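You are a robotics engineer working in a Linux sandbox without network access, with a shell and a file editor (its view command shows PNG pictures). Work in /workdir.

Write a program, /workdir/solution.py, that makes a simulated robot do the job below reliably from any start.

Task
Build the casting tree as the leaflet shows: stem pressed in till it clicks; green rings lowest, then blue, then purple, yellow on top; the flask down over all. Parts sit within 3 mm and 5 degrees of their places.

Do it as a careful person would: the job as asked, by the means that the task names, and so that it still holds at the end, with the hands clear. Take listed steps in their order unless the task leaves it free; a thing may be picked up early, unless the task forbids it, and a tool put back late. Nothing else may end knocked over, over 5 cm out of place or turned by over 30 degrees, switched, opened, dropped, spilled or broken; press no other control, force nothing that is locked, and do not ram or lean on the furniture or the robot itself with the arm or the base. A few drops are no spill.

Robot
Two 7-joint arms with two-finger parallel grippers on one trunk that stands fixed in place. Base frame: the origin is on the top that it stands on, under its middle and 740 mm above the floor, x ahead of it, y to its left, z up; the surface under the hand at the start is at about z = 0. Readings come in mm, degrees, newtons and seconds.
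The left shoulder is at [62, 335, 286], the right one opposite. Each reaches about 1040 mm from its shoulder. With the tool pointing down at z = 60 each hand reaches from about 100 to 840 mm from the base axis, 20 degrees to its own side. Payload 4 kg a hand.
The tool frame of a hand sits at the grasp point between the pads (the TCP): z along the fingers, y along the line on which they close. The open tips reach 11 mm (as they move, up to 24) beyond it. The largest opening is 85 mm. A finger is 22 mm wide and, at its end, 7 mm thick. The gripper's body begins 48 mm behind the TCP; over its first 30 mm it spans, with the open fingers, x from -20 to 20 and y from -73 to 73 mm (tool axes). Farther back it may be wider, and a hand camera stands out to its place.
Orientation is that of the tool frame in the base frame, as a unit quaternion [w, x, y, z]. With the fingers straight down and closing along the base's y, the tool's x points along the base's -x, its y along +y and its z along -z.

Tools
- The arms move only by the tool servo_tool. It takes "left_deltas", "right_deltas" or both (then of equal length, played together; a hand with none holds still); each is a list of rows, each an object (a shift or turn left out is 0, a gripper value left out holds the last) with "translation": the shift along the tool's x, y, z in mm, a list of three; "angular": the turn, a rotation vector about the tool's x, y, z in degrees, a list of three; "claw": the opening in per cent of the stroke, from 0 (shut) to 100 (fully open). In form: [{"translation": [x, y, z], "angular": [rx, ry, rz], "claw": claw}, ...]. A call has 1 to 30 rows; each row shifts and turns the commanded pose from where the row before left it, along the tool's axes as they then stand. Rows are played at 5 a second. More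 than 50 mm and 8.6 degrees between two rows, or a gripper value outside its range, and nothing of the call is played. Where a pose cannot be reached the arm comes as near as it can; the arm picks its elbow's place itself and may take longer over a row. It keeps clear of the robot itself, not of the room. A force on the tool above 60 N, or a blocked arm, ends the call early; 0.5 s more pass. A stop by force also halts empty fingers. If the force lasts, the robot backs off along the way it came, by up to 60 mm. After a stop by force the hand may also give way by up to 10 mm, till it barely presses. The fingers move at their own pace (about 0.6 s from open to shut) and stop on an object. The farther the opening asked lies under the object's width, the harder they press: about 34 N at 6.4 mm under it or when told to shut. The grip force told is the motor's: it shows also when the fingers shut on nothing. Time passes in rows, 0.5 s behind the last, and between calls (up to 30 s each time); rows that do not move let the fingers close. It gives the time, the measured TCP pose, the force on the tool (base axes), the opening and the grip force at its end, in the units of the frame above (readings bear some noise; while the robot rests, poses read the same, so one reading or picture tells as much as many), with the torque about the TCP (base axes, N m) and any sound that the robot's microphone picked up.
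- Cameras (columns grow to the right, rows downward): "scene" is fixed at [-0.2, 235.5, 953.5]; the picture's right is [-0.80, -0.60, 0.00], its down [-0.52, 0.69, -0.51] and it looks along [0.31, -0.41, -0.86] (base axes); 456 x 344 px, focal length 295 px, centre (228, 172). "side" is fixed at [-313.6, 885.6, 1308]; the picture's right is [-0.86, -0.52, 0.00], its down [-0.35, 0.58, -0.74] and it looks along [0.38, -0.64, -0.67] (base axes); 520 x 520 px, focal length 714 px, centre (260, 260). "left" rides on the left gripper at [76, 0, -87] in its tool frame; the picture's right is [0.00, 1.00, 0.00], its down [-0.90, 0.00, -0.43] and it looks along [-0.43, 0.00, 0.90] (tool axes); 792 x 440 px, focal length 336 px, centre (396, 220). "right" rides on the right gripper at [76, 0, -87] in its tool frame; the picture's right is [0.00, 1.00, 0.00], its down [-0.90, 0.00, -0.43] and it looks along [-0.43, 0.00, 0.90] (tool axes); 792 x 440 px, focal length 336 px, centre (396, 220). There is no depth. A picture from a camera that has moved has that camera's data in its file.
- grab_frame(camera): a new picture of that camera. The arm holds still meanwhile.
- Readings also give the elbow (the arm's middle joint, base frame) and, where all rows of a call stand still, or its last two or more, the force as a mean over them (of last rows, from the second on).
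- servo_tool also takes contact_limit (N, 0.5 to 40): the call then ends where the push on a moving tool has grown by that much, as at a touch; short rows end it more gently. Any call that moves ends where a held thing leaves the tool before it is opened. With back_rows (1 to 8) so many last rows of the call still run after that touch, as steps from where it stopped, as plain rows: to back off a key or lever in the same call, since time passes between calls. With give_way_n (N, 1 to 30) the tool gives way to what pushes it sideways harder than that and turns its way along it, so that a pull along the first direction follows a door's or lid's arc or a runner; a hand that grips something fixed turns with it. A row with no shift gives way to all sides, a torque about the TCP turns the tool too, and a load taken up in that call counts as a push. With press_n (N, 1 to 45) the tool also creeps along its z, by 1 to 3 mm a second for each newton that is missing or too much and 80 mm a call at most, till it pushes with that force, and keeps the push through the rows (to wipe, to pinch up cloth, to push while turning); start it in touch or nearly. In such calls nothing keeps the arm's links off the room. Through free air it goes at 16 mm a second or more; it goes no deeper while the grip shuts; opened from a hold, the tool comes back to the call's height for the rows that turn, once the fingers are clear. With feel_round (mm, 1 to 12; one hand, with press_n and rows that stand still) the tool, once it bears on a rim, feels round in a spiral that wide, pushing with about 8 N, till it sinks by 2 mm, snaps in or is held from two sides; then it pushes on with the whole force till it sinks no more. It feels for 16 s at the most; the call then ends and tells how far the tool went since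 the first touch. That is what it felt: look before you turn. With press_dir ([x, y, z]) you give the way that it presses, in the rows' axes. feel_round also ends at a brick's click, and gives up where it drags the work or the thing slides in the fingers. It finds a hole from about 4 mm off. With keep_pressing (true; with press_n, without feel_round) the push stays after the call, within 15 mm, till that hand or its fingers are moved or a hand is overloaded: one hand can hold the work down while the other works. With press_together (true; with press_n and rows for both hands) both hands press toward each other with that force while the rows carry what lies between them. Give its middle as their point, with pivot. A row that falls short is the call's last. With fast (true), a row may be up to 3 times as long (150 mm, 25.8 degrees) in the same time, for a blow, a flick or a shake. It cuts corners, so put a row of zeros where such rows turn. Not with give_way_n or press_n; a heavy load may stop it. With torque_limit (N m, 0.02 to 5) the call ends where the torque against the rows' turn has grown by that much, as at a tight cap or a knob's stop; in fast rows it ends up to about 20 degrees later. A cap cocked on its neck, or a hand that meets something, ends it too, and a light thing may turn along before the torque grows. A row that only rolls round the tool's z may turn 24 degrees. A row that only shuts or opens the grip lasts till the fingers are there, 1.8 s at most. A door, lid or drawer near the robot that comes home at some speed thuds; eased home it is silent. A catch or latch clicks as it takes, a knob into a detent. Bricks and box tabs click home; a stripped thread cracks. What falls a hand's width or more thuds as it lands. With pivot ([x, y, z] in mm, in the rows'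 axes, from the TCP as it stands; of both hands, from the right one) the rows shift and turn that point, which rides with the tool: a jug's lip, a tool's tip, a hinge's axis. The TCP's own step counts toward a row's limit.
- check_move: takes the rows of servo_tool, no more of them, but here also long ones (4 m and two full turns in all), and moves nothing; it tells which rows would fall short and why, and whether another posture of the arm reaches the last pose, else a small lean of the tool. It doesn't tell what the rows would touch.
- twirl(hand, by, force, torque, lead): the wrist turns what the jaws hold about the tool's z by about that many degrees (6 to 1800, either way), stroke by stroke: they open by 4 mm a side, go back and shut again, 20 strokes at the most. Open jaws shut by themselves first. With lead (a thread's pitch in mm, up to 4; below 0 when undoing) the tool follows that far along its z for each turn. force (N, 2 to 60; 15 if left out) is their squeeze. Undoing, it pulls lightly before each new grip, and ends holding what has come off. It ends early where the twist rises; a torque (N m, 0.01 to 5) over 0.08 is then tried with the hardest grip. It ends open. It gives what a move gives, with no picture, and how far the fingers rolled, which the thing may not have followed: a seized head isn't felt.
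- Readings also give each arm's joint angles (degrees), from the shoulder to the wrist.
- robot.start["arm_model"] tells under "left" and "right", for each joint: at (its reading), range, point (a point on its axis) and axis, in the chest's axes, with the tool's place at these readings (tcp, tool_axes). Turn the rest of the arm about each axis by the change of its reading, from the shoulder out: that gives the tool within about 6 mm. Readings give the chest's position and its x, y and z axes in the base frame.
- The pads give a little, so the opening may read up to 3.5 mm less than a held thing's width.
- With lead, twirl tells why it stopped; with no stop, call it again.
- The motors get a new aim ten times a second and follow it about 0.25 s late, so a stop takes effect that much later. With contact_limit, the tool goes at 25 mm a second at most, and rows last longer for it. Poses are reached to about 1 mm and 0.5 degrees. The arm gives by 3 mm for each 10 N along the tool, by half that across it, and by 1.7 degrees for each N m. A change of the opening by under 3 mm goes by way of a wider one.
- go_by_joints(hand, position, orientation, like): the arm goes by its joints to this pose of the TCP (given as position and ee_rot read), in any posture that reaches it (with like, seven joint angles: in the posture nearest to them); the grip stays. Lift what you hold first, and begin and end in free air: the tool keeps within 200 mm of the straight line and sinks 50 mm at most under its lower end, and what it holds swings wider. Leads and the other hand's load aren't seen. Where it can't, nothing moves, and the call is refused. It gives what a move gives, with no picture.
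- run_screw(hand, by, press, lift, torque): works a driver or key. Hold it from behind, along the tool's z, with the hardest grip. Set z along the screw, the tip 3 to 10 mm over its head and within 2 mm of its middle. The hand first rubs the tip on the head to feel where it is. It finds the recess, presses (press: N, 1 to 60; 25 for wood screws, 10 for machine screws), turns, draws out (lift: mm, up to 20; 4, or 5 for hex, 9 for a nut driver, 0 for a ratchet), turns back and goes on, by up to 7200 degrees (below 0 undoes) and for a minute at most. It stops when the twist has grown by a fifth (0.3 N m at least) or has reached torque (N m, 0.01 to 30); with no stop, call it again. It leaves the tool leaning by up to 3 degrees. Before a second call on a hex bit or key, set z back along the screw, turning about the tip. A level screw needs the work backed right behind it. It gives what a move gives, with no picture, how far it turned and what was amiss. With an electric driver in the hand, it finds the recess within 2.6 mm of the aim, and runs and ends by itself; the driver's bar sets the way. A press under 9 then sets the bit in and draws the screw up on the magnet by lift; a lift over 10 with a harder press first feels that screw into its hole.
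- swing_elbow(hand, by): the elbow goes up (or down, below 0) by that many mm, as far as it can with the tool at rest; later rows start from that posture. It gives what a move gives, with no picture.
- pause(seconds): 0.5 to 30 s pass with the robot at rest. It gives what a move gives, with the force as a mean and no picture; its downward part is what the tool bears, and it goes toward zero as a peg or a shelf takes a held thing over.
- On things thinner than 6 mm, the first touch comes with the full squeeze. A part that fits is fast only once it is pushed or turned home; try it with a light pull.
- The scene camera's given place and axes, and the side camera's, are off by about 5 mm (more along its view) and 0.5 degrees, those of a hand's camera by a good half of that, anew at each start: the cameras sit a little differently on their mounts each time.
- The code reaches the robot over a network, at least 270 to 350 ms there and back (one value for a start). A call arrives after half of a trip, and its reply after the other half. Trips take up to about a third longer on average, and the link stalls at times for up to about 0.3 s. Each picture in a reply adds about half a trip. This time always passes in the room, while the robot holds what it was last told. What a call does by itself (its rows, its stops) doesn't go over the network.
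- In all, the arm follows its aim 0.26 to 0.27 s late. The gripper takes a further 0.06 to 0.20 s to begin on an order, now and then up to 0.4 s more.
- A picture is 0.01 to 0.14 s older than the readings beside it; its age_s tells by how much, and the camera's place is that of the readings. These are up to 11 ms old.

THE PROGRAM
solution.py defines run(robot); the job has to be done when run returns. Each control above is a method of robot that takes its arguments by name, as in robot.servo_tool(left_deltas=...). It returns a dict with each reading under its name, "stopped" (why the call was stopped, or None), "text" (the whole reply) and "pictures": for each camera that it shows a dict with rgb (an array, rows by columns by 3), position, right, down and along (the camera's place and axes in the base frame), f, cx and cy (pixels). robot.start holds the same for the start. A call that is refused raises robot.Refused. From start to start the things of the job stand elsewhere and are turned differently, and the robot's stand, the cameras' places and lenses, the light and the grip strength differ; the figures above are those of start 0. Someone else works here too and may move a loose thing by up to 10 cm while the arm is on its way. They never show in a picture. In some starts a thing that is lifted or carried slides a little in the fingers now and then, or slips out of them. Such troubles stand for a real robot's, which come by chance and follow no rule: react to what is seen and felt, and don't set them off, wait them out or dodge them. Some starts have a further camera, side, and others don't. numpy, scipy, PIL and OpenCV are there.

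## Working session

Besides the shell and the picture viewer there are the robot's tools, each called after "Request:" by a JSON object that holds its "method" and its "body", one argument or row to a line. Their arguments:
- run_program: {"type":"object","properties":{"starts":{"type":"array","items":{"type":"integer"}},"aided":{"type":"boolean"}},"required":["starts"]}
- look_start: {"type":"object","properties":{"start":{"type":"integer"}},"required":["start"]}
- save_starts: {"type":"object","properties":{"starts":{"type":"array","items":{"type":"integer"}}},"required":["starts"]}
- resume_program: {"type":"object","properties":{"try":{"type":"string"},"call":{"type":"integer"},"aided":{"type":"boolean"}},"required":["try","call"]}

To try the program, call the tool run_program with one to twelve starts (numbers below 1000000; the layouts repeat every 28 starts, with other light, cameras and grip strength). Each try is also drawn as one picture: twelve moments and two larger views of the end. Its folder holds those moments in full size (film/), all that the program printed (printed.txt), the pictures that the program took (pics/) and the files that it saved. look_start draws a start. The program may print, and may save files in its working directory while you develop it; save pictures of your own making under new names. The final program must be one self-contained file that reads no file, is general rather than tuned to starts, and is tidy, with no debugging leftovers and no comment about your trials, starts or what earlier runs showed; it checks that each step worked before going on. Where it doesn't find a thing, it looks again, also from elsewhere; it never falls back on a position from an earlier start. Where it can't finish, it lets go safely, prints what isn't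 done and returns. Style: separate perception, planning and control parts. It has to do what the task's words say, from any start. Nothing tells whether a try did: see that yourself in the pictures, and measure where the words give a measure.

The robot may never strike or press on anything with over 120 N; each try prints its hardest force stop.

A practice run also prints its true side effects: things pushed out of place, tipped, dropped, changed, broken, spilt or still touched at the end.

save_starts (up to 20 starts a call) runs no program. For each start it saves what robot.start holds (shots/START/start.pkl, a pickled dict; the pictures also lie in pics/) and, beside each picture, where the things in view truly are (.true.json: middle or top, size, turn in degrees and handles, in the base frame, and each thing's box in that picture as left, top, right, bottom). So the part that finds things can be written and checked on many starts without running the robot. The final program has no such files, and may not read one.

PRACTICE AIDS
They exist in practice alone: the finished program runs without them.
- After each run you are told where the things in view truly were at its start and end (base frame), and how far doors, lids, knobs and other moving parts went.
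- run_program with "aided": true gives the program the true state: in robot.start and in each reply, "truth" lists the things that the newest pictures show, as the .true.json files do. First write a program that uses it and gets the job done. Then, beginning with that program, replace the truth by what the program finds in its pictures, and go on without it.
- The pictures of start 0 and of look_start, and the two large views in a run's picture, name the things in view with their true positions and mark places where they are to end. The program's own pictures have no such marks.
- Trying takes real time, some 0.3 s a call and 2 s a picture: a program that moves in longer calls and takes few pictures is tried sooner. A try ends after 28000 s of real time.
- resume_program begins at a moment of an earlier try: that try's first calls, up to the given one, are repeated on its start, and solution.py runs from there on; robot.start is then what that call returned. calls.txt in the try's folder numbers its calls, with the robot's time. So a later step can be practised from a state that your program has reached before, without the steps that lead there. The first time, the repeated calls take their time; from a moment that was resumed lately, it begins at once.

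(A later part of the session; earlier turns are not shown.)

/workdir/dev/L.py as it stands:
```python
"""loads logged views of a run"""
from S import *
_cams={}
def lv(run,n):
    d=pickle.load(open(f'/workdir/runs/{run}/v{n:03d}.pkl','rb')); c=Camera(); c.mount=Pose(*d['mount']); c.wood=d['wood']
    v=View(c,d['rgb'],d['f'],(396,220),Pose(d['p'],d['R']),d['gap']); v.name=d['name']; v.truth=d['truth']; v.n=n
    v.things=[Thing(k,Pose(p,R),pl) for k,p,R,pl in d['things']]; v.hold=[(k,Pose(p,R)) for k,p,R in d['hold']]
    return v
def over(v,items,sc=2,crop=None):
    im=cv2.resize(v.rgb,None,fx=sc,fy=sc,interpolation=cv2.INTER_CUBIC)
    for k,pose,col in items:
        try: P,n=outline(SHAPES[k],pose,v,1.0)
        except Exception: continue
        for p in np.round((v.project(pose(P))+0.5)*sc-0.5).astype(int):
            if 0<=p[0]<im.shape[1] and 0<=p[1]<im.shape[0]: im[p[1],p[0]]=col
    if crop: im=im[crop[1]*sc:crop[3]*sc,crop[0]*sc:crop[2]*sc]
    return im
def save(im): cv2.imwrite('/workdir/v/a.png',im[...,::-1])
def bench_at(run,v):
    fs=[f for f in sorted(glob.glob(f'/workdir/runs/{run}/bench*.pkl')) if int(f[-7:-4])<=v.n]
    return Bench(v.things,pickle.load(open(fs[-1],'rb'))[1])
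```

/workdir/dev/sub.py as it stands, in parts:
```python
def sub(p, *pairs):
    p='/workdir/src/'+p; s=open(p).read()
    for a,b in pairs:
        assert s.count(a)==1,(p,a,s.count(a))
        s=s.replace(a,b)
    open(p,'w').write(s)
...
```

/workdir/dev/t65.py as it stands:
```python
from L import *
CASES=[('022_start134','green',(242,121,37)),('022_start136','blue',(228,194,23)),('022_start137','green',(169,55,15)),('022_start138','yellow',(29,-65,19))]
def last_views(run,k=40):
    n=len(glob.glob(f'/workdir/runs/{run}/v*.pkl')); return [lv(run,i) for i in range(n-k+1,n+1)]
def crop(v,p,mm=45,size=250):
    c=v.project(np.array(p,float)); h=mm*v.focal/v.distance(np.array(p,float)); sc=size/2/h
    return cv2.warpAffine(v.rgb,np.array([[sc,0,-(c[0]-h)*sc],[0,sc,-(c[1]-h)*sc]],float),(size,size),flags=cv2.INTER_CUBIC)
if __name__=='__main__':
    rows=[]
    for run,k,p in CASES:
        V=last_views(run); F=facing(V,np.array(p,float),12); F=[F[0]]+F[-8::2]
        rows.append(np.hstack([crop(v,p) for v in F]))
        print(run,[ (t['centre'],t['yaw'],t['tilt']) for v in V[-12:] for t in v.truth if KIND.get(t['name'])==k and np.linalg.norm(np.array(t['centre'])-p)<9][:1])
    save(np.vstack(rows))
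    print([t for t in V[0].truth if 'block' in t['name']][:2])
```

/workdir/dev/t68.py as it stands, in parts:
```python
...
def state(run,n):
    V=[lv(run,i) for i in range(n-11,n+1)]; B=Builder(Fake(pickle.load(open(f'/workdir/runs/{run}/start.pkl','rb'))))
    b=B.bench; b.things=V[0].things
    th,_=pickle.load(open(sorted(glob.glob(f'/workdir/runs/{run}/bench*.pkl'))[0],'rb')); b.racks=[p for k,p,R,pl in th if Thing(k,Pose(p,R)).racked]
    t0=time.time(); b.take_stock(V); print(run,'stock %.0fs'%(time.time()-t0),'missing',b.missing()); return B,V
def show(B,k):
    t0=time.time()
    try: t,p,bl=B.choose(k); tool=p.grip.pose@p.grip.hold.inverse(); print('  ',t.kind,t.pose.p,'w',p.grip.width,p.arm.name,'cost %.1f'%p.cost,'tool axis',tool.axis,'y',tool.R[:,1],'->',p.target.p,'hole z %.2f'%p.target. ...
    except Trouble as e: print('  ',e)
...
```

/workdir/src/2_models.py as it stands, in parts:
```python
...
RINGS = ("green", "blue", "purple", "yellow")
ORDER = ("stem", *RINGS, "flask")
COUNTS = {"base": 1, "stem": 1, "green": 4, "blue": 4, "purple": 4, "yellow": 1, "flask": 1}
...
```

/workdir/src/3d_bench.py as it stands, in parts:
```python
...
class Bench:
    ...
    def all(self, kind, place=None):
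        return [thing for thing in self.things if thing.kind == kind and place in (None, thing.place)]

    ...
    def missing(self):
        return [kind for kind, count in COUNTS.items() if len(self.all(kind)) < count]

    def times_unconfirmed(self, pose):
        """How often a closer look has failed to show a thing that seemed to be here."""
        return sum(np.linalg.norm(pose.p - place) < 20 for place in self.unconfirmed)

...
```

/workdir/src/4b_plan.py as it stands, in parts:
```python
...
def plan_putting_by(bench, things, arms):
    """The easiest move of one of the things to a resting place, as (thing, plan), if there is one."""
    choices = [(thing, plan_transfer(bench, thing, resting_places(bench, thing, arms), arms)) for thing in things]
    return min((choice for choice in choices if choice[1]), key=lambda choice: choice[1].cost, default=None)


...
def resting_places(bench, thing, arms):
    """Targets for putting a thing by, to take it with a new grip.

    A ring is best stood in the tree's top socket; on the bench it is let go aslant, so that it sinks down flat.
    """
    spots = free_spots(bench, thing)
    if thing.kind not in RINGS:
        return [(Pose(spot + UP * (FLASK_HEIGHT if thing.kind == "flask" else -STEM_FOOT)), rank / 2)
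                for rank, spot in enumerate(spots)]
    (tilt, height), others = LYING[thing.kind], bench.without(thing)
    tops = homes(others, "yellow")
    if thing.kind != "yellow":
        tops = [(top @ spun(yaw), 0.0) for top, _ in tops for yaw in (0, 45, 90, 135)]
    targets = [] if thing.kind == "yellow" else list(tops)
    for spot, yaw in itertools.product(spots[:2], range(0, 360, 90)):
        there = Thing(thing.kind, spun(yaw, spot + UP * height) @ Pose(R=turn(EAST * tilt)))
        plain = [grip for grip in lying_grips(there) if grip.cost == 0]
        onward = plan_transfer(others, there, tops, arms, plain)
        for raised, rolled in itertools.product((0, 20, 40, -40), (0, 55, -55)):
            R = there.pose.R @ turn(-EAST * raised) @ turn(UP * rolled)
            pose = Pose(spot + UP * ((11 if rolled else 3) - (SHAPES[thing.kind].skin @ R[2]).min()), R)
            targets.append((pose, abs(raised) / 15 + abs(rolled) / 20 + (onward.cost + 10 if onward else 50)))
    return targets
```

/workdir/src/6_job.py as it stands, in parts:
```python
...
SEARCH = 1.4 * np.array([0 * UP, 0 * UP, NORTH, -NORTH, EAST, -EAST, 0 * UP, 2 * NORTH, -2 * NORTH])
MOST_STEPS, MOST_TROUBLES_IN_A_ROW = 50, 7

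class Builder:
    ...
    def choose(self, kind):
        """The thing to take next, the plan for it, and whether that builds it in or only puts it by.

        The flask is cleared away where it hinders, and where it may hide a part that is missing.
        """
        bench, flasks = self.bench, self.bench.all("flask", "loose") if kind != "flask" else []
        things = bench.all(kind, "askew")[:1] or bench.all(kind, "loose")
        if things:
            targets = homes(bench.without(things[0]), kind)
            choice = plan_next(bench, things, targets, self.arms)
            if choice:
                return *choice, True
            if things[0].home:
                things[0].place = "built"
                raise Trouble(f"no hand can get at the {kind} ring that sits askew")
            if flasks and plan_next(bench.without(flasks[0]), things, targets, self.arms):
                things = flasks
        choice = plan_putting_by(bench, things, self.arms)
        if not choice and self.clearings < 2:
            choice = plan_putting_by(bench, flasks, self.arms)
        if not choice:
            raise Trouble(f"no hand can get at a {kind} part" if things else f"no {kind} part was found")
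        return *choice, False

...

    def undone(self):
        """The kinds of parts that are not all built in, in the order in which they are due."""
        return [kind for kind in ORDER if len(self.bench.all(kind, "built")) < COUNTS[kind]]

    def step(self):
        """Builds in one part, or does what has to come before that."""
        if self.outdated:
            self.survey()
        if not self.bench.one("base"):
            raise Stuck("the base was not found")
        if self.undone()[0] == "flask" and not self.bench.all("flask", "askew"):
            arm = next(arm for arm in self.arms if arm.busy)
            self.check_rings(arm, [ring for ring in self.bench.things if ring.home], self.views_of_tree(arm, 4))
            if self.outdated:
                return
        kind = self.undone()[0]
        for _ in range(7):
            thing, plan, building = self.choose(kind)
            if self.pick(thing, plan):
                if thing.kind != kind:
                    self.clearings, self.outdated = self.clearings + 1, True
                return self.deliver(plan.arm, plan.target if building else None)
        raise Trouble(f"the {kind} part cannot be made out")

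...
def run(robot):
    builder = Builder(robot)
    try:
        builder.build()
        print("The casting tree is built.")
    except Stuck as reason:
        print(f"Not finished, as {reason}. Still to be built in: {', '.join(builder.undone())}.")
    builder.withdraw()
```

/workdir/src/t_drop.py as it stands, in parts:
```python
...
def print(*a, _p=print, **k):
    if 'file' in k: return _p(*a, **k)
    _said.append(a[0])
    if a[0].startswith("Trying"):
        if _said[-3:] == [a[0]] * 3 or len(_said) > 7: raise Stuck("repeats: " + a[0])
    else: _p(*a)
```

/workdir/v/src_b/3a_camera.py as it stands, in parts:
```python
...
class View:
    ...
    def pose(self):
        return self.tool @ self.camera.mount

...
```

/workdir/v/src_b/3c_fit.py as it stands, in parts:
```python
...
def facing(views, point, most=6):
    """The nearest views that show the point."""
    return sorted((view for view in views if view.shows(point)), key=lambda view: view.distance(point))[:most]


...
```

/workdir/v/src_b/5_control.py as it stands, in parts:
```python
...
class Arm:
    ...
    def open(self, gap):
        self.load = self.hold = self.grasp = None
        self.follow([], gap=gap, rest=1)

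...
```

Request:
{"method": "run_program", "body": {
  "starts": [140,146,149,162],
  "aided": true
}}

```text
start 140: the program ran to its end; ended at 3446 s after 1929 calls; force stops 0; side effects: none; picture: runs/025_start140/film.png
truly, at the start (base frame, mm): signet ring pattern middle [184.0, 71.0, 26.0], turned -97.0 degrees; signet ring pattern middle [174.0, 30.0, 26.0], turned -109.0 degrees; signet ring pattern middle [164.0, -11.0, 26.0], turned -101.0 degrees; signet ring pattern middle [154.0, -52.0, 26.0], turned -113.0 degrees; plain band pattern middle [229.0, 60.0, 25.0], turned -97.0 degrees; plain band pattern middle [219.0, 19.0, 25.0], turned -109.0 degrees; plain band pattern middle [209.0, -22.0, 25.0], turned -101.0 degrees; plain band pattern middle [199.0, -63.0, 25.0], turned -113.0 degrees; claw ring pattern middle [285.0, -270.0, 26.0], turned -80.0 degrees; claw ring pattern middle [287.0, -312.0, 26.0], turned -92.0 degrees; claw ring pattern middle [290.0, -354.0, 26.0], turned -84.0 degrees; claw ring pattern middle [292.0, -396.0, 26.0], turned -96.0 degrees; crest ring pattern middle [162.0, -209.0, 4.0], turned -85.0 degrees; casting flask middle [492.0, -447.0, 76.0], turned 159.0 degrees; wax stem middle [413.0, -264.0, 58.0], turned -146.0 degrees; casting tree leaflet middle [593.0, -39.0, 133.0], turned -98.0 degrees
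truly, at the end (base frame, mm): signet ring pattern middle [366.0, -167.0, 86.0], turned 44.0 degrees; signet ring pattern middle [332.0, -167.0, 86.0], turned -45.0 degrees; signet ring pattern middle [366.0, -132.0, 86.0], turned 136.0 degrees; signet ring pattern middle [333.0, -132.0, 86.0], turned -137.0 degrees; plain band pattern middle [349.0, -173.0, 113.0], turned 0.0 degrees; plain band pattern middle [373.0, -150.0, 112.0], turned -89.0 degrees; plain band pattern middle [349.0, -127.0, 113.0], turned -180.0 degrees; plain band pattern middle [326.0, -150.0, 112.0], turned -91.0 degrees; claw ring pattern middle [332.0, -167.0, 140.0], turned 135.0 degrees; claw ring pattern middle [366.0, -133.0, 140.0], turned -45.0 degrees; claw ring pattern middle [366.0, -167.0, 140.0], turned 44.0 degrees; claw ring pattern middle [332.0, -132.0, 140.0], turned -136.0 degrees; crest ring pattern middle [349.0, -151.0, 165.0], turned -2.0 degrees; casting flask middle [348.0, -149.0, 110.0], turned -142.0 degrees; wax stem middle [349.0, -150.0, 96.0], turned -90.0 degrees; green case middle [359.0, -655.0, 13.0], turned -87.0 degrees
The casting tree is built.

start 146: the program ran to its end; ended at 1213 s after 689 calls; force stops 0; side effects: none; picture: runs/025_start146/film.png
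truly, at the start (base frame, mm): signet ring pattern middle [187.0, 189.0, 26.0], turned -64.0 degrees; signet ring pattern middle [200.0, 150.0, 26.0], turned -76.0 degrees; signet ring pattern middle [214.0, 110.0, 26.0], turned -68.0 degrees; signet ring pattern middle [227.0, 70.0, 26.0], turned -80.0 degrees; plain band pattern middle [230.0, 204.0, 25.0], turned -64.0 degrees; plain band pattern middle [244.0, 164.0, 25.0], turned -76.0 degrees; plain band pattern middle [257.0, 125.0, 25.0], turned -68.0 degrees; plain band pattern middle [271.0, 85.0, 25.0], turned -80.0 degrees; claw ring pattern middle [290.0, -213.0, 26.0], turned -104.0 degrees; claw ring pattern middle [274.0, -252.0, 26.0], turned -116.0 degrees; claw ring pattern middle [259.0, -292.0, 26.0], turned -108.0 degrees; claw ring pattern middle [244.0, -331.0, 26.0], turned -120.0 degrees; crest ring pattern middle [359.0, 37.0, 7.0], turned -28.0 degrees; casting flask middle [433.0, -306.0, 76.0], turned -95.0 degrees; wax stem middle [507.0, 179.0, 58.0], turned 84.0 degrees; casting tree leaflet middle [616.0, -74.0, 133.0], turned -86.0 degrees
truly, at the end (base frame, mm): signet ring pattern middle [256.0, 98.0, 27.0], turned 119.0 degrees; signet ring pattern middle [332.0, -67.0, 86.0], turned -46.0 degrees; signet ring pattern middle [332.0, -33.0, 86.0], turned 45.0 degrees; signet ring pattern middle [367.0, -33.0, 86.0], turned 134.0 degrees; plain band pattern middle [230.0, 204.0, 25.0], turned -64.0 degrees; plain band pattern middle [244.0, 164.0, 25.0], turned -76.0 degrees; plain band pattern middle [257.0, 125.0, 25.0], turned -68.0 degrees; plain band pattern middle [271.0, 85.0, 25.0], turned -80.0 degrees; claw ring pattern middle [290.0, -213.0, 26.0], turned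 -104.0 degrees; claw ring pattern middle [274.0, -252.0, 26.0], turned -116.0 degrees; claw ring pattern middle [259.0, -292.0, 26.0], turned -108.0 degrees; claw ring pattern middle [244.0, -331.0, 26.0], turned -120.0 degrees; crest ring pattern middle [359.0, 37.0, 7.0], turned -28.0 degrees; casting flask middle [436.0, -305.0, 76.0], turned 74.0 degrees; wax stem middle [349.0, -50.0, 96.0], turned 180.0 degrees; green case middle [359.0, -555.0, 13.0], turned -87.0 degrees
Not finished, as repeats: Trying again: no hand can get at a green part. Still to be built in: green, blue, purple, yellow, flask.

start 149: the program ran to its end; ended at 3253 s after 1891 calls; force stops 0; side effects: none; picture: runs/025_start149/film.png
truly, at the start (base frame, mm): signet ring pattern middle [185.0, 197.0, 26.0], turned -74.0 degrees; signet ring pattern middle [191.0, 155.0, 26.0], turned -86.0 degrees; signet ring pattern middle [197.0, 114.0, 26.0], turned -78.0 degrees; signet ring pattern middle [203.0, 72.0, 26.0], turned -90.0 degrees; plain band pattern middle [230.0, 204.0, 25.0], turned -74.0 degrees; plain band pattern middle [236.0, 162.0, 25.0], turned -86.0 degrees; plain band pattern middle [243.0, 121.0, 25.0], turned -78.0 degrees; plain band pattern middle [249.0, 79.0, 25.0], turned -90.0 degrees; claw ring pattern middle [114.0, -99.0, 26.0], turned -94.0 degrees; claw ring pattern middle [106.0, -140.0, 26.0], turned -106.0 degrees; claw ring pattern middle [98.0, -182.0, 26.0], turned -98.0 degrees; claw ring pattern middle [90.0, -223.0, 26.0], turned -110.0 degrees; crest ring pattern middle [180.0, -19.0, 4.0], turned -83.0 degrees; casting flask middle [389.0, -244.0, 76.0], turned -152.0 degrees; wax stem middle [387.0, -96.0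, 58.0], turned 28.0 degrees; casting tree leaflet middle [573.0, -50.0, 133.0], turned -90.0 degrees
truly, at the end (base frame, mm): signet ring pattern middle [316.0, -32.0, 86.0], turned -43.0 degrees; signet ring pattern middle [316.0, -67.0, 86.0], turned 45.0 degrees; signet ring pattern middle [282.0, -32.0, 86.0], turned 43.0 degrees; signet ring pattern middle [282.0, -68.0, 86.0], turned -43.0 degrees; plain band pattern middle [323.0, -50.0, 112.0], turned 90.0 degrees; plain band pattern middle [276.0, -50.0, 112.0], turned 91.0 degrees; plain band pattern middle [299.0, -27.0, 113.0], turned 1.0 degrees; plain band pattern middle [299.0, -73.0, 113.0], turned 180.0 degrees; claw ring pattern middle [282.0, -32.0, 140.0], turned -136.0 degrees; claw ring pattern middle [316.0, -32.0, 140.0], turned 136.0 degrees; claw ring pattern middle [282.0, -67.0, 140.0], turned 136.0 degrees; claw ring pattern middle [316.0, -67.0, 140.0], turned 44.0 degrees; crest ring pattern middle [299.0, -50.0, 165.0], turned 0.0 degrees; casting flask middle [298.0, -50.0, 110.0], turned 104.0 degrees; wax stem middle [299.0, -50.0, 96.0], turned -90.0 degrees; green case middle [309.0, -555.0, 13.0], turned -87.0 degrees
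The casting tree is built.

start 162: the program ran to its end; ended at 4017 s after 2277 calls; force stops 0; side effects: none; picture: runs/025_start162/film.png
truly, at the start (base frame, mm): signet ring pattern middle [213.0, 156.0, 26.0], turned -108.0 degrees; signet ring pattern middle [195.0, 118.0, 26.0], turned -120.0 degrees; signet ring pattern middle [177.0, 80.0, 26.0], turned -112.0 degrees; signet ring pattern middle [159.0, 42.0, 26.0], turned -124.0 degrees; plain band pattern middle [255.0, 136.0, 25.0], turned -108.0 degrees; plain band pattern middle [237.0, 98.0, 25.0], turned -120.0 degrees; plain band pattern middle [219.0, 60.0, 25.0], turned -112.0 degrees; plain band pattern middle [201.0, 22.0, 25.0], turned -124.0 degrees; claw ring pattern middle [189.0, -236.0, 26.0], turned -48.0 degrees; crest ring pattern middle [414.0, -402.0, 4.0], turned 103.0 degrees; casting flask middle [436.0, -275.0, 76.0], turned 40.0 degrees; wax stem middle [247.0, -106.0, 58.0], turned -116.0 degrees; casting tree leaflet middle [631.0, -97.0, 133.0], turned -91.0 degrees; drilled block middle [244.0, -274.0, 8.0], turned -55.0 degrees; stem rest middle [419.0, 50.0, 9.0], turned -90.0 degrees; green case middle [359.0, -605.0, 13.0], turned -87.0 degrees
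truly, at the end (base frame, mm): signet ring pattern middle [332.0, -82.0, 86.0], turned 45.0 degrees; signet ring pattern middle [366.0, -82.0, 86.0], turned -44.0 degrees; signet ring pattern middle [366.0, -118.0, 86.0], turned 42.0 degrees; signet ring pattern middle [332.0, -118.0, 86.0], turned -44.0 degrees; plain band pattern middle [349.0, -123.0, 113.0], turned 1.0 degrees; plain band pattern middle [349.0, -76.0, 113.0], turned 178.0 degrees; plain band pattern middle [373.0, -100.0, 112.0], turned -89.0 degrees; plain band pattern middle [326.0, -100.0, 112.0], turned -89.0 degrees; claw ring pattern middle [332.0, -117.0, 140.0], turned -45.0 degrees; claw ring pattern middle [366.0, -83.0, 140.0], turned 135.0 degrees; claw ring pattern middle [366.0, -118.0, 140.0], turned -136.0 degrees; claw ring pattern middle [332.0, -82.0, 140.0], turned -137.0 degrees; crest ring pattern middle [349.0, -100.0, 165.0], turned 2.0 degrees; casting flask middle [348.0, -100.0, 110.0], turned -173.0 degrees; wax stem middle [349.0, -100.0, 96.0], turned 89.0 degrees; green case middle [359.0, -605.0, 13.0], turned -87.0 degrees
truly, parts that move: mailer left back ear turns from 90 (shut) to 0 (open) degrees: 0 at the start, 0 to 0 on the way, 0 at the end
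The casting tree is built.
```

```bash
cd /workdir/runs; for s in 140 146 149 162; do echo == $s; grep -E "DROPPED|TROUBLE|BY JOINTS|GONE|CHOOSE.*False" 025_start$s/log.txt | cut -c1-170; done
```

```text
== 140
[ 167.5   260] DROPPED ('stem', 0) 5 9 [ 404. -238.  298.]
[ 167.5   260] TROUBLE test drop
[ 598.7   883] DROPPED ('green', 2) 1 14 [169. -12. 112.]
[ 598.7   883] TROUBLE test drop
[ 969.8  1415] DROPPED ('blue', 1) 11 13 [ 366. -112.  247.]
[ 969.8  1415] TROUBLE test drop
[1204.4  1741] DROPPED ('blue', 2) 11 11 [ 292. -153.  216.]
[1204.4  1741] TROUBLE test drop
[1297.3  1901] CHOOSE blue [185. 114.   3.] left cost 5.2 hold [-7.5  0.  20.7] ax[-0.79 -0.   -0.62] yaw90.0 to [ 349. -150.  174.] False
[1476.8  2157] CHOOSE blue [ 138. -167.    3.] left cost 7.5 hold [ 0.   0.  21.1] ax[-1.  0. -0.] yaw90.0 to [ 349. -150.  174.] False
[1546.3  2241] DROPPED ('blue', 3) 22 28 [ 191. -174.  264.]
[1546.3  2241] TROUBLE test drop
[1681.9  2424] CHOOSE blue [ 125. -151.   11.] left cost 23.8 hold [ 0.   0.  18.8] ax[-0.94  0.   -0.33] yaw1.6 to [335. 100.  22.] False
[1794.0  2597] CHOOSE blue [128. 175.   3.] left cost 5.7 hold [-7.1  0.  20.9] ax[-0.88  0.   -0.47] yaw90.1 to [ 349. -150.  174.] False
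[2000.3  2886] DROPPED ('purple', 0) 5 27 [ 290. -271.  255.]
[2000.3  2886] TROUBLE test drop
[2478.7  3564] DROPPED ('yellow', 0) 22 27 [ 222. -178.  276.]
[2478.7  3564] TROUBLE test drop
[2572.4  3697] CHOOSE yellow [ 247. -257.    5.] right cost 28.3 hold [ 8.4 -8.7 20.6] ax[ 0.01 -1.    0.02] yaw-180.0 to [ 145. -200.    8.] False
[2609.3  3734] TROUBLE the yellow part is not where it was
[2706.9  3863] CHOOSE yellow [483. 389.  15.] left cost 19.5 hold [ 6.   0.  18.8] ax[-0.7   0.    0.72] yaw90.1 to [425. 110.  16.] False
[2733.6  3889] TROUBLE the yellow part is not where it was
[3057.1  4343] CHOOSE yellow [ 247. -257.    6.] left cost 28.4 hold [ 6.6 -8.7 17.9] ax[ 0.01 -1.   -0.08] yaw-178.4 to [ 145. -195.    8.] False
[3111.1  4404] CHOOSE yellow [ 246. -257.    5.] left cost 27.7 hold [ 0.   8.7 21.1] ax[0.   1.   0.02] yaw0.0 to [ 145. -195.    8.] False
== 146
[ 416.4   630] DROPPED ('green', 2) 5 21 [213. 182. 217.]
[ 416.4   630] TROUBLE test drop
[ 600.4   892] CHOOSE flask [ 433. -306.  152.] right cost 1.9 hold [  0.  -49.5  -4. ] ax[ 0. -0. -1.] yaw90.0 to [ 510. -385.  152.] False
[ 755.9  1147] CHOOSE flask [ 511. -384.  152.] right cost 1.9 hold [ 0.  49.5 -4. ] ax[ 0. -0. -1.] yaw90.0 to [ 435. -300.  152.] False
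[ 936.8  1411] TROUBLE no hand can get at a green part
[1056.7  1575] TROUBLE no hand can get at a green part
[1174.1  1753] TROUBLE no hand can get at a green part
== 149
[ 281.5   446] DROPPED ('green', 0) 5 13 [218.  65. 214.]
[ 281.5   446] TROUBLE test drop
[ 620.6   932] CHOOSE green [120.  46.   3.] right cost 4.1 hold [-6.8  0.  19.9] ax[-0.73 -0.   -0.68] yaw89.9 to [299. -50. 174.] False
[ 833.9  1236] DROPPED ('blue', 0) 11 29 [288.  44. 214.]
[ 833.9  1236] TROUBLE test drop
[1170.2  1692] TROUBLE the blue part has slipped in the fingers
[1198.1  1742] CHOOSE blue [135. 110.   3.] right cost 4.4 hold [-7.4  0.  20.7] ax[-0.79  0.   -0.62] yaw90.0 to [299. -50. 174.] False
[1398.8  2020] DROPPED ('purple', 0) 6 27 [133. -98. 254.]
[1398.8  2020] TROUBLE test drop
[1635.4  2336] TROUBLE the purple part has slipped in the fingers
[1711.5  2448] DROPPED ('purple', 2) 2 28 [ 117. -219.  138.]
[1711.5  2448] TROUBLE test drop
[1715.7  2461] TROUBLE there is no clear way for the left hand
[1715.7  2469] TROUBLE there is no clear way for the left hand
[1730.2  2479]   BY JOINTS
[1914.2  2719] CHOOSE purple [156. -56.   2.] left cost 24.0 hold [ 6.7 -8.7 19.1] ax[-0.01 -1.   -0.04] yaw-180.0 to [335. 200.   6.] False
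[1952.6  2770] CHOOSE purple [155. -56.   3.] left cost 24.3 hold [-6.8  8.7 19.3] ax[ 0.01  1.   -0.03] yaw0.0 to [335. 200.   6.] False
[2017.4  2846] TROUBLE the left arm was stopped: stopped in row 15 (left hand): the held thing left the tool; the commanded pose is now the measured one
[3018.9  4272] TROUBLE the right arm was stopped: stopped in row 11 (right hand): the held thing left the tool; the commanded pose is now the measured one
== 162
[ 288.7   461] DROPPED ('green', 0) 0 10 [164.  38.  76.]
[ 288.7   461] TROUBLE test drop
[ 526.1   806] TROUBLE the left arm was stopped: stopped in row 21 (left hand): the held thing left the tool; the commanded pose is now the measured one
[ 766.3  1141] DROPPED ('green', 2) 1 11 [200. 113. 110.]
[ 766.3  1141] TROUBLE test drop
[ 857.6  1291] CHOOSE green [251. 199.   4.] right cost 6.8 hold [-6.3  0.  20.1] ax[-0.94  0.   -0.34] yaw90.0 to [ 349. -100.  174.] False
[1068.4  1578] CHOOSE green [419. -73.  10.] right cost 26.6 hold [-23.9  -0.   20.8] ax[-1.   -0.    0.09] yaw176.7 to [ 145. -100.   21.] False
[1146.3  1697] CHOOSE green [ 152. -102.    4.] right cost 4.3 hold [-6.8  0.  19.8] ax[-0.73  0.   -0.68] yaw90.0 to [ 349. -100.  174.] False
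[1280.5  1885] TROUBLE the green part has slipped in the fingers
[1430.6  2126] DROPPED ('blue', 0) 16 16 [348. -44. 218.]
[1430.6  2126] TROUBLE test drop
[1727.5  2527] DROPPED ('blue', 2) 1 28 [223.  58. 109.]
[1727.5  2527] TROUBLE test drop
[1867.7  2701] TROUBLE the hand touched something on its way to the blue part
[2085.2  3014] CHOOSE blue [316. -15.   3.] left cost 8.9 hold [-7.4  0.  20.5] ax[-0.67 -0.53 -0.52] yaw115.9 to [ 349. -100.  174.] False
[2149.7  3101] DROPPED ('blue', 3) 24 44 [323. -46. 244.]
[2149.7  3101] TROUBLE test drop
[2243.0  3244] CHOOSE blue [ 150. -149.    3.] right cost 6.6 hold [-7.7  0.  20.4] ax[-0.67  0.   -0.74] yaw90.0 to [ 349. -100.  174.] False
[2337.8  3362] TROUBLE the blue part has slipped in the fingers
[2479.7  3572] DROPPED ('purple', 0) 6 19 [ 260. -279.  212.]
[2479.7  3572] TROUBLE test drop
[2965.2  4217] TROUBLE the purple part has slipped in the fingers
[3075.2  4391] CHOOSE flask [ 436. -275.  152.] right cost 2.7 hold [  0.  -49.5  -4. ] ax[ 0. -0. -1.] yaw90.0 to [ 145. -100.  152.] False
[3245.1  4640] CHOOSE purple [ 232. -267.   26.] right cost 25.2 hold [ 6.   0.  18.8] ax[-0.98  0.    0.19] yaw179.7 to [ 425. -255.   21.] False
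[3353.2  4783] TROUBLE the purple part is not where it was
```

```bash
cd /workdir/runs; f(){ n=$(grep -n "^\[ *$2" 025_start$1/log.txt | grep TROUBLE | head -1 | cut -d: -f1); echo "== $1 $2"; sed -n "$((n-$3)),$((n+$4))p" 025_start$1/log.txt | grep -v "creep\|elbow \[.*s \[" | cut -c1-175; }; f 149 2017.4 18 3; f 149 3018.9 7 4; f 162 526.1 7 4; f 149 1170.2 5 5; f 162 2337.8 5 4
```

```text
== 149 2017.4
[1895.6  2680]  held 128 q0.92 gap22.4 d [ 0.4 -0.  -0.1] [-0.  -0.2  0. ] TRUE d[ 0.1 -0.3 -0.7] yaw45 tilt41 (mine 40.5)
[1895.6  2680]  lineup [-0.06  0.18  0.06]
[1908.3  2701]  push left -0.4 off [ 0.4 -0.6 -0.4 -0.   0.4  0.2] F [0.3 0.7 4. ]
[1914.2  2713]  judge 129 purple q0.78 True [ 0.3  0.8 -0.8 -1.   0.6  0.1] TRUE d[ 0.1  0.3 -0.7] yaw45 tilt45 (mine 45.0)
[1914.2  2719] CHOOSE purple [156. -56.   2.] left cost 24.0 hold [ 6.7 -8.7 19.1] ax[-0.01 -1.   -0.04] yaw-180.0 to [335. 200.   6.] False
[1934.8  2741]   at left [147. -66.  66.] q [83 41  5 98  0 56 12] elbow [ 98  56 598]
[1937.4  2745]  locate 130 purple ('q0.91', [-0.5, 0.8, -0.3], np.float64(4.7), 'TRUE d[-0.2  0.9 -1.4] yaw89 tilt88 (mine 87.6)')
[1937.4  2745] CHOOSE purple [156. -55.   2.] left cost 14.6 hold [-9.6  0.  23.4] ax[-0.69 -0.53 -0.5 ] yaw115.2 to [278. -29. 147.] True
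[1951.2  2759]   at left [181. -30.  61.] q [ 21  44 -28 124 -46  27 153] elbow [332 233 588]
[1952.6  2762]  locate 131 purple ('q0.74', [-0.2, -0.9, 1.0], np.float64(4.9), 'TRUE d[-0.4 -0.1 -0.3] yaw89 tilt88 (mine 88.0)')
[1952.6  2770] CHOOSE purple [155. -56.   3.] left cost 24.3 hold [-6.8  8.7 19.3] ax[ 0.01  1.   -0.03] yaw0.0 to [335. 200.   6.] False
[1979.0  2797]   at left [147. -66.  67.] q [ 105   47   41   99  -27   61 -143] elbow [-16  30 570]
[1981.7  2801]  locate 132 purple ('q0.83', [0.1, 0.2, 0.1], np.float64(0.2), 'TRUE d[-0.3  0.2 -0.2] yaw89 tilt88 (mine 87.9)')
[2003.8  2824]  shut 44.2 [-0.  -0.1  2.4]
[2007.4  2831]  held 133 q0.97 gap44.2 d [ 0.1 -0.2  1.5] [ 0.9 -4.5 -0.3] TRUE d[-0.1 -0.1 -0.2] yaw90 tilt88 (mine 88.4)
[2014.8  2843]    reply stopped in row 15 (left hand): the held thing left the tool; the commanded pose is now the measured one thud, thud [326.5 190.1 193.1] [ 0.3 -0.2  0.4]
[2017.4  2846] TROUBLE the left arm was stopped: stopped in row 15 (left hand): the held thing left the tool; the commanded pose is now the measured one
[2108.0  2968] STOCK missing [] [('base', [299.0, -50.0, -1.0]), ('flask', [389.0, -244.0, 152.0]), ('purple', [367.0, 153.0, 2.0]), ('yellow', [173.0, -20.0, 5.0])]
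[2108.0  2968] CHOOSE purple [367. 153.   2.] right cost 16.1 hold [-7.3  0.  23.6] ax[ 0.83 -0.51  0.24] yaw-120.8 to [278. -29. 147.] True
[2132.5  2991]   at right [377. 146.  70.] q [ 37  50 -20  80  -1  50  64] elbow [ 320 -141  557]
== 149 3018.9
[2977.2  4221] CHOOSE flask [ 389. -244.  152.] right cost 1.7 hold [  0.  -49.5  -4. ] ax[ 0. -0. -1.] yaw90.0 to [299. -50. 186.] True
[2990.3  4235]   at right [ 437. -231.  193.] q [ -6  21 -27 106  12  56  79] elbow [ 207 -352  680]
[2991.8  4238]  locate 203 flask ('q0.83', [0.4, 0.3, 0.1], np.float64(0.2), 'TRUE d[0.6 0.5 0.1] yaw-152 tilt0 (mine 0.2)')
[3008.7  4256]  shut 3.4 [-0.6  0.2  0. ]
[3012.3  4263]  held 204 q0.81 gap3.4 d [-0.6  0.5  0.5] [-0.6 -0.1 -0. ] TRUE d[0.7 0.3 0.5] yaw-151 tilt1 (mine 1.0)
[3016.2  4269]    reply stopped in row 11 (right hand): the held thing left the tool; the commanded pose is now the measured one thud [ 438.2 -231.5  359.4] [-1.1  0.6  2.5]
[3018.9  4272] TROUBLE the right arm was stopped: stopped in row 11 (right hand): the held thing left the tool; the commanded pose is now the measured one
[3110.4  4383] STOCK missing [] [('base', [299.0, -50.0, -1.0]), ('flask', [393.0, -244.0, 152.0])]
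[3118.4  4394]   at left [265. -50. 212.] q [ 44  24 -38 103  34  60  83] elbow [188 220 673]
[3126.2  4404]   at left [299. -84. 212.] q [ 55  39 -17  73  16  84  17] elbow [214 118 618]
[3133.9  4412]   at left [333. -50. 212.] q [ 47  33   0  81 -11  76 -44] elbow [221 166 637]
== 162 526.1
[ 480.8   744] CHOOSE green [213. 156.  35.] left cost 4.8 hold [ 0.  0. 19.] ax[-0.38 -0.   -0.93] yaw90.0 to [370. -80.  93.] True
[ 495.5   760]   at left [236. 149.  95.] q [ 37  29   0 121  -9  51 -12] elbow [224 214 657]
[ 498.2   765]  locate 39 green ('q0.91', [0.1, 0.3, -0.2], np.float64(0.4), 'TRUE d[0.5 0.2 0.2] yaw-108 tilt0 (mine 0.3)')
[ 514.0   783]  shut 22.7 [ 0.3 -0.6 -0.2]
[ 517.4   790]  held 40 q0.82 gap22.7 d [ 0.1 -0.   0.2] [-0.  -0.2  0.2] TRUE d[-0.4  0.3  0.3] yaw-108 tilt0 (mine 0.6)
[ 523.4   801]    reply stopped in row 21 (left hand): the held thing left the tool; the commanded pose is now the measured one thud [371.3 -41.6 217.4] [ 0.4 -0.3  0.2]
[ 526.1   806] TROUBLE the left arm was stopped: stopped in row 21 (left hand): the held thing left the tool; the commanded pose is now the measured one
[ 621.3   941] STOCK missing [] [('base', [349.0, -100.0, -1.0]), ('flask', [436.0, -275.0, 152.0]), ('green', [419.0, -73.0, 10.0]), ('green', [178.0, 81.0, 35.0]), ('green',
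[ 621.3   942] CHOOSE green [178.  81.  35.] right cost 4.9 hold [ 0.  0. 19.] ax[-0.38 -0.   -0.93] yaw90.0 to [ 369. -121.   93.] True
[ 656.3   977]   at right [200.  72.  94.] q [ 66  35  16 108 -40  52 -47] elbow [ 162 -106  627]
[ 660.3   983]  locate 53 green ('q0.91', [-0.1, -0.4, -0.2], np.float64(1.0), 'TRUE d[-0.5  0.3  0.1] yaw-113 tilt0 (mine 0.1)')
== 149 1170.2
[1148.4  1653]  shut 22.6 [0.  0.2 0.2]
[1151.7  1659]  held 78 q0.97 gap22.6 d [-0.3  0.  -0.1] [ 0.  -0.  -0.1] TRUE d[ 0.6  0.4 -0.9] yaw-86 tilt0 (mine 0.2)
[1166.1  1683]   at right [245. -50. 158.] q [ 82  13  10 129  29  36 -96] elbow [  79 -235  697]
[1170.2  1692]  held 79 q0.87 gap22.3 d [-1.3  0.  -3.2] [ 5.5  0.1 -2.3] TRUE d[-0.3  0.5 -1.3] yaw94 tilt41 (mine 41.9)
[1170.2  1692] TROUBLE the blue part has slipped in the fingers
[1174.1  1697]   at right [247. -49. 156.] q [ 82  16  10 124  26  42 -95] elbow [  79 -214  685]
[1177.0  1702]  held 80 q0.86 gap22.3 d [ 0.2 -0.  -0.3] [ 0.2 -0.3 -0.1] TRUE d[ 0.4  0.4 -1. ] yaw90 tilt40 (mine 40.3)
[1177.0  1703]  lineup [0.08 0.09 0.11]
[1189.2  1719]    reply touch None [266.7 -48.9 132.4] [-0.7 -0.1  0.3]
== 162 2337.8
[2307.6  3314]    reply touch None [ 150.2 -140.3   24. ] [0.4 0.4 0.1]
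[2313.1  3320]  shut 22.9 [0.  0.1 0.1]
[2316.8  3326]  held 164 q0.94 gap22.9 d [-0.5 -0.   0.7] [ 0.  -0.3  0.4] TRUE d[-0.2 -0.3 -1.1] yaw-10 tilt90 (mine 89.7)
[2335.0  3357]   at right [333. -83. 215.] q [ 57  28 -20 106  44  79  36] elbow [ 171 -166  656]
[2337.8  3362]  held 165 q0.97 gap22.9 d [ 0.1 -0.1  0.7] [-5.2 -4.2  5.7] TRUE d[ 0.9 -0.9 -0.5] yaw-136 tilt8 (mine 8.4)
[2337.8  3362] TROUBLE the blue part has slipped in the fingers
[2345.0  3376]   at right [335. -83. 217.] q [ 53  29 -21 102  40  82  46] elbow [ 184 -168  653]
[2347.9  3381]  held 166 q0.97 gap22.9 d [ 0.1 -0.  -0.1] [ 0.5 -0.1  0.8] TRUE d[ 0.3 -0.6 -0.3] yaw-136 tilt1 (mine 0.5)
[2347.9  3381]  lineup [ 0.22 -0.21  0.03]
```

```bash
cd /workdir/dev; export OMP_NUM_THREADS=1 OPENBLAS_NUM_THREADS=1; grep STOCK ../runs/025_start146/log.txt | tail -1 | cut -c1-400; ls ../runs/025_start146/bench*; cat > t82.py <<'E'
from t65 import *
n=int(sorted(glob.glob('/workdir/runs/025_start146/bench*.pkl'))[-1][-7:-4]); p=(256,98,27)
V=[lv(f'025_start146',i) for i in range(n-11,n+1)]; F=facing(V,np.array(p,float),12)
save(np.hstack([crop(v,p,60,300) for v in (F+F)[:5]]))
print([t for v in V for t in v.truth if 'signet' in t['name'] and t['centre'][2]<40][:1])
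E
python3 t82.py
```

```text
[1174.1  1750] STOCK missing [] [('base', [349.0, -49.0, -1.0]), ('flask', [436.0, -305.0, 152.0]), ('green', [252.0, 106.0, 26.0]), ('blue', [271.0, 85.0, 35.0]), ('blue', [257.0, 125.0, 34.0]), ('blue', [230.0, 205.0, 34.0]), ('blue', [244.0, 165.0, 35.0]), ('purple', [290.0, -213.0, 35.0]), ('purple', [274.0, -252.0, 35.0]), ('purple', [244.0, -330.0, 35.0]), ('purple', [259.0, -291.0, 35.0]), 
../runs/025_start146/bench012.pkl
../runs/025_start146/bench041.pkl
../runs/025_start146/bench061.pkl
../runs/025_start146/bench077.pkl
../runs/025_start146/bench089.pkl
../runs/025_start146/bench101.pkl
[{'name': 'signet ring pattern', 'centre': [256.0, 98.0, 27.0], 'size': [23.0, 11.0, 44.0], 'yaw': 119.0, 'tilt': 95, 'foot_top_z': [14.0, 40.0]}]
```

View /workdir/v/a.png

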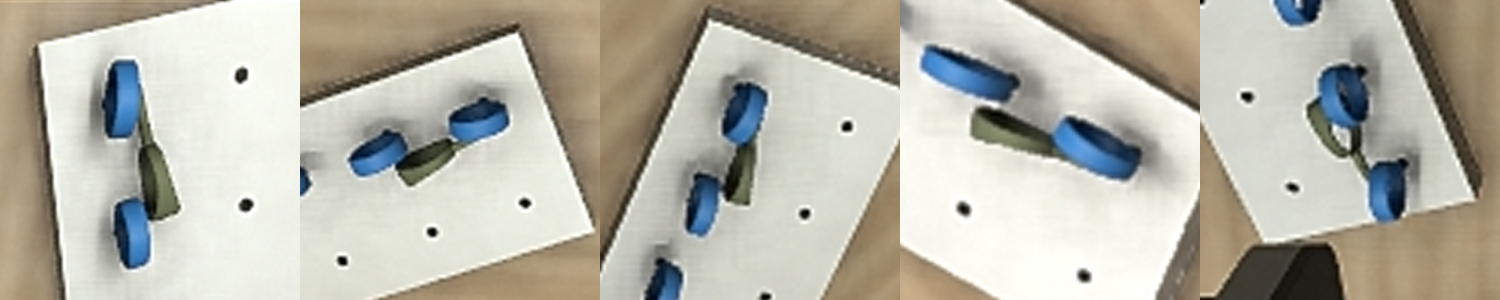

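```bash
cd /workdir/runs; for d in 0{15,16,17,18,19,20,21,22,23,24,25}_start*; do [ -d $d ] || continue; f=$d/log.txt; [ -f $f ] || f=$d/printed.txt; a=$(grep -c "TROUBLE.*left the tool\|Trying.*left the tool" $f); b=$(grep -c "TROUBLE.*slipped in" $f); l=$(grep -c " shut " $f); [ $((a+b)) -gt 0 ] && echo -n "$d out$a slide$b lifts$l; "; done; echo; ls -d 0{15,16,17,18,19,20,21,22,23,24,25}_start* 2>/dev/null | cut -c1-3 | uniq -c | tr '\n' ' '; f(){ n=$(grep -n "^\[ *$2" 025_start$1/log.txt | grep TROUBLE | head -1 | cut -d: -f1); echo "== $1 $2"; sed -n "$((n-$3)),$((n+$4))p" 025_start$1/log.txt | grep -v "creep\|elbow \[.*s \[" | cut -c1-175; }; echo; f 140 2609.3 4 22; f 162 3353.2 4 4
```

```text
022_start136 out0 slide1 lifts12; 022_start137 out0 slide1 lifts6; 023_start302 out1 slide0 lifts0; 024_start149 out0 slide1 lifts19; 025_start149 out2 slide2 lifts30; 025_start162 out1 slide3 lifts30; 
      4 015       4 016       1 017      12 018       1 019       3 020      12 021       4 022      12 023       6 024       4 025 
== 140 2609.3
[2572.4  3690] STOCK missing [] [('base', [349.0, -150.0, -1.0]), ('flask', [492.0, -447.0, 152.0]), ('yellow', [247.0, -257.0, 5.0])]
[2572.4  3697] CHOOSE yellow [ 247. -257.    5.] right cost 28.3 hold [ 8.4 -8.7 20.6] ax[ 0.01 -1.    0.02] yaw-180.0 to [ 145. -200.    8.] False
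[2608.0  3730]   at right [ 270. -278.   65.] q [ -6  37  -7 124 -10  49   2] elbow [ 310 -363  625]
[2609.3  3734]  locate 179 yellow None
[2609.3  3734] TROUBLE the yellow part is not where it was
[2706.9  3860] STOCK missing [] [('base', [349.0, -150.0, -1.0]), ('flask', [492.0, -447.0, 152.0]), ('yellow', [483.0, 389.0, 15.0])]
[2706.9  3863] CHOOSE yellow [483. 389.  15.] left cost 19.5 hold [ 6.   0.  18.8] ax[-0.7   0.    0.72] yaw90.1 to [425. 110.  16.] False
[2732.3  3886]   at left [477. 369.  76.] q [-18  38 -38 121  72  46  96] elbow [304 417 619]
[2733.6  3889]  locate 192 yellow None
[2733.6  3889] TROUBLE the yellow part is not where it was
[2831.6  4018] STOCK missing [] [('base', [349.0, -150.0, -1.0]), ('flask', [492.0, -447.0, 152.0]), ('yellow', [248.0, -257.0, 6.0])]
[2936.6  4171] STOCK missing [] [('base', [349.0, -150.0, -1.0]), ('flask', [492.0, -447.0, 152.0]), ('yellow', [247.0, -257.0, 6.0])]
[3057.1  4337] STOCK missing [] [('base', [349.0, -150.0, -1.0]), ('flask', [492.0, -447.0, 152.0]), ('yellow', [247.0, -257.0, 6.0])]
[3057.1  4343] CHOOSE yellow [ 247. -257.    6.] left cost 28.4 hold [ 6.6 -8.7 17.9] ax[ 0.01 -1.   -0.08] yaw-178.4 to [ 145. -195.    8.] False
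[3108.5  4394]   at left [ 255. -269.   68.] q [ 54  69 -38  44  23  82 -73] elbow [293  16 441]
[3111.1  4398]  locate 229 yellow ('q0.65', [-1.0, 0.1, -1.1], np.float64(3.0), 'TRUE d[-0.9  0.2 -0.3] yaw175 tilt83 (mine 83.2)')
[3111.1  4404] CHOOSE yellow [ 246. -257.    5.] left cost 27.7 hold [ 0.   8.7 21.1] ax[0.   1.   0.02] yaw0.0 to [ 145. -195.    8.] False
[3133.5  4429]   at left [ 245. -275.   69.] q [ 59  72 -55  45  52  89  89] elbow [272  -6 422]
[3134.8  4433]  locate 230 yellow ('q0.82', [1.0, -0.2, 0.5], np.float64(1.8), 'TRUE d[-0.1  0.1  0.1] yaw175 tilt83 (mine 83.0)')
[3152.6  4451]  shut 43.9 [0.1 0.  0.3]
[3157.5  4462]  held 231 q0.89 gap43.9 d [ 0.3  0.  -2.5] [-2.7 -0.4 -0.1] TRUE d[-0.6  0.1 -0.2] yaw175 tilt80 (mine 80.4)
[3157.5  4476]   UNREACHED left [ 245. -270.   55.] [ 135. -195.   57.] left hand would fall short: row 3, 4, 5, 6, 7, 8, 9, 10, 11, 12, 13, 14, 15, 16, 17, 18, 19, 20 (row 3:
[3157.5  4483]   UNREACHED left [ 245. -270.   55.] [ 135. -195.   57.] left hand would fall short: row 3, 4, 5, 6, 7, 8, 9, 10, 11, 12, 13, 14, 15, 16, 17, 18, 19, 20 (row 3:
[3157.5  4494]   UNREACHED left [ 245. -270.   55.] [ 135. -195.   57.] left hand would fall short: row 4, 5, 6, 7, 8, 9, 10, 11, 12, 13, 14, 15, 16, 17, 18, 19, 20, 21 (row 4
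== 162 3353.2
[3338.7  4763]  locate 242 purple ('q0.66', [0.3, -0.2, 0.2], np.float64(0.4), 'TRUE d[-0.   0.3 -0.4] yaw59 tilt88 (mine 88.1)')
[3338.7  4764] CHOOSE purple [ 431. -236.    3.] right cost 4.0 hold [ 0.   0.  21.7] ax[-1.   -0.   -0.04] yaw90.0 to [ 369. -121.  147.] True
[3351.9  4780]   at right [ 431. -236.   69.] q [ 25  32  14 117 -14  33 -32] elbow [ 263 -242  645]
[3353.2  4783]  locate 243 purple None
[3353.2  4783] TROUBLE the purple part is not where it was
[3450.6  4914] STOCK missing [] [('base', [349.0, -100.0, -1.0]), ('flask', [146.0, -100.0, 152.0]), ('purple', [484.0, -162.0, 2.0]), ('yellow', [422.0, -400.0, 5.0])]
[3450.6  4915] CHOOSE purple [ 484. -162.    2.] left cost 6.3 hold [-6.8  0.  21.7] ax[-0.96  0.   -0.29] yaw90.1 to [ 369. -121.  147.] True
[3470.0  4932]   at left [ 476. -154.   68.] q [ 35  52 -27  80  36  41 -30] elbow [332 146 545]
```

```bash
cd /workdir/dev; export OMP_NUM_THREADS=1 OPENBLAS_NUM_THREADS=1; cp -r ../src ../v/src_c; python3 - <<'E'
from sub import *
sub('3d_bench.py',
('''    def times_unconfirmed(self, pose):''','''    def undone(self):
        """The kinds of parts that are not all built in, in the order in which they are due."""
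        return [kind for kind in ORDER if len(self.all(kind, "built")) < COUNTS[kind]]

    def rings_beside(self, things):
        return [ring for kind in RINGS for ring in self.all(kind, "loose") if ring not in things
                and any(np.linalg.norm(ring.pose.p - thing.pose.p) < 40 for thing in things)]

    def times_unconfirmed(self, pose):'''))
sub('4b_plan.py',
('''    A ring is best stood in the tree's top socket; on the bench it is let go aslant, so that it sinks down flat.
''','''    A ring that is due is best stood in the top socket; on the bench it is let go aslant, so that it sinks down flat.
'''),
('''    targets = [] if thing.kind == "yellow" else list(tops)
''','''    targets = list(tops) if thing.kind == bench.undone()[0] != "yellow" else []
'''))
sub('6_job.py',
('''    def undone(self):
        """The kinds of parts that are not all built in, in the order in which they are due."""
        return [kind for kind in ORDER if len(self.bench.all(kind, "built")) < COUNTS[kind]]

''',''),
('''        The flask is cleared away where it hinders, and where it may hide a part that is missing.
''','''        Other rings and the flask are cleared away where they hinder; the flask also where it may hide a missing part.
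'''),
('''        if not choice and self.clearings < 2:
            choice = plan_putting_by(bench, flasks, self.arms)
''','''        for hindering in (bench.rings_beside(things), flasks):
            if not choice and self.clearings < MOST_CLEARINGS:
                choice = plan_putting_by(bench, hindering, self.arms)
'''),
('MOST_STEPS, MOST_TROUBLES_IN_A_ROW = 50, 7','MOST_STEPS, MOST_CLEARINGS, MOST_TROUBLES_IN_A_ROW = 50, 3, 7'))
s=open('/workdir/src/6_job.py').read().replace('self.undone()','self.bench.undone()').replace('builder.undone()','builder.bench.undone()'); open('/workdir/src/6_job.py','w').write(s)
E
cat > t85.py <<'E'
from t68 import *
B,V=state('025_start146',41); show(B,'green')
for t in B.bench.things: 
    if t.lying: print(t.kind,t.pose.p,t.pose.axis,t.pose.R[:,1])
E
python3 t85.py; grep -n "DROPPED\|STOCK\|CHOOSE" ../runs/025_start146/log.txt | cut -c1-100 | head -9; awk '$0 ~ / 59[5-9]\.| 60[0-2]\./' ../runs/025_start146/calls.txt | head -8 | cut -c1-150; head -3 ../runs/025_start146/calls.txt | cut -c1-150
```

```text
025_start146 stock 20s missing []
   green [200.47 149.94  35.17] w 22.8 right cost 3.2 tool axis [ 0.35  0.1  -0.93] y [-0.26  0.97  0.01] -> [369.29 -70.23  93.31] hole z 0.66 True 0s
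green [251.61 106.38  25.03] [-0.49  0.87 -0.05] [ 0.87  0.49 -0.01]
yellow [354.36  29.74   9.59] [-0.47 -0.84  0.26] [ 0.18 -0.38 -0.91]
3:[ 103.9   161] STOCK missing [] [('flask', [433.0, -306.0, 152.0]), ('base', [349.0, -49.0, -1.0])
4:[ 103.9   162] CHOOSE stem [507. 179. 109.] left cost 1.3 hold [ 0.   0.  17.5] ax[ 0. -0. -1.] ya
23:[ 215.7   342] CHOOSE green [227.  70.  35.] left cost 4.8 hold [ 0.  0. 19.] ax[-0.38 -0.   -0.9
36:[ 283.3   439] CHOOSE green [214. 110.  35.] right cost 5.7 hold [ 0.  0. 19.] ax[-0.38 -0.   -0.
49:[ 374.7   574] CHOOSE green [187. 190.  35.] right cost 5.8 hold [ 0.  0. 19.] ax[-0.38 -0.   -0.
55:[ 416.4   630] DROPPED ('green', 2) 5 21 [213. 182. 217.]
57:[ 511.1   770] STOCK missing [] [('base', [349.0, -49.0, -1.0]), ('flask', [433.0, -306.0, 152.0]
58:[ 511.1   771] CHOOSE green [200. 150.  35.] left cost 3.4 hold [ 0.  0. 17.] ax[-0.38 -0.   -0.9
71:[ 600.4   892] CHOOSE flask [ 433. -306.  152.] right cost 1.9 hold [  0.  -49.5  -4. ] ax[ 0. -0
344 595.7 s servo_tool
345 597.5 s servo_tool
346 599.1 s servo_tool
347 600.4 s pause
348 600.7 s grab_frame
1 0.2 s check_move
2 7.0 s servo_tool
3 10.1 s servo_tool
```

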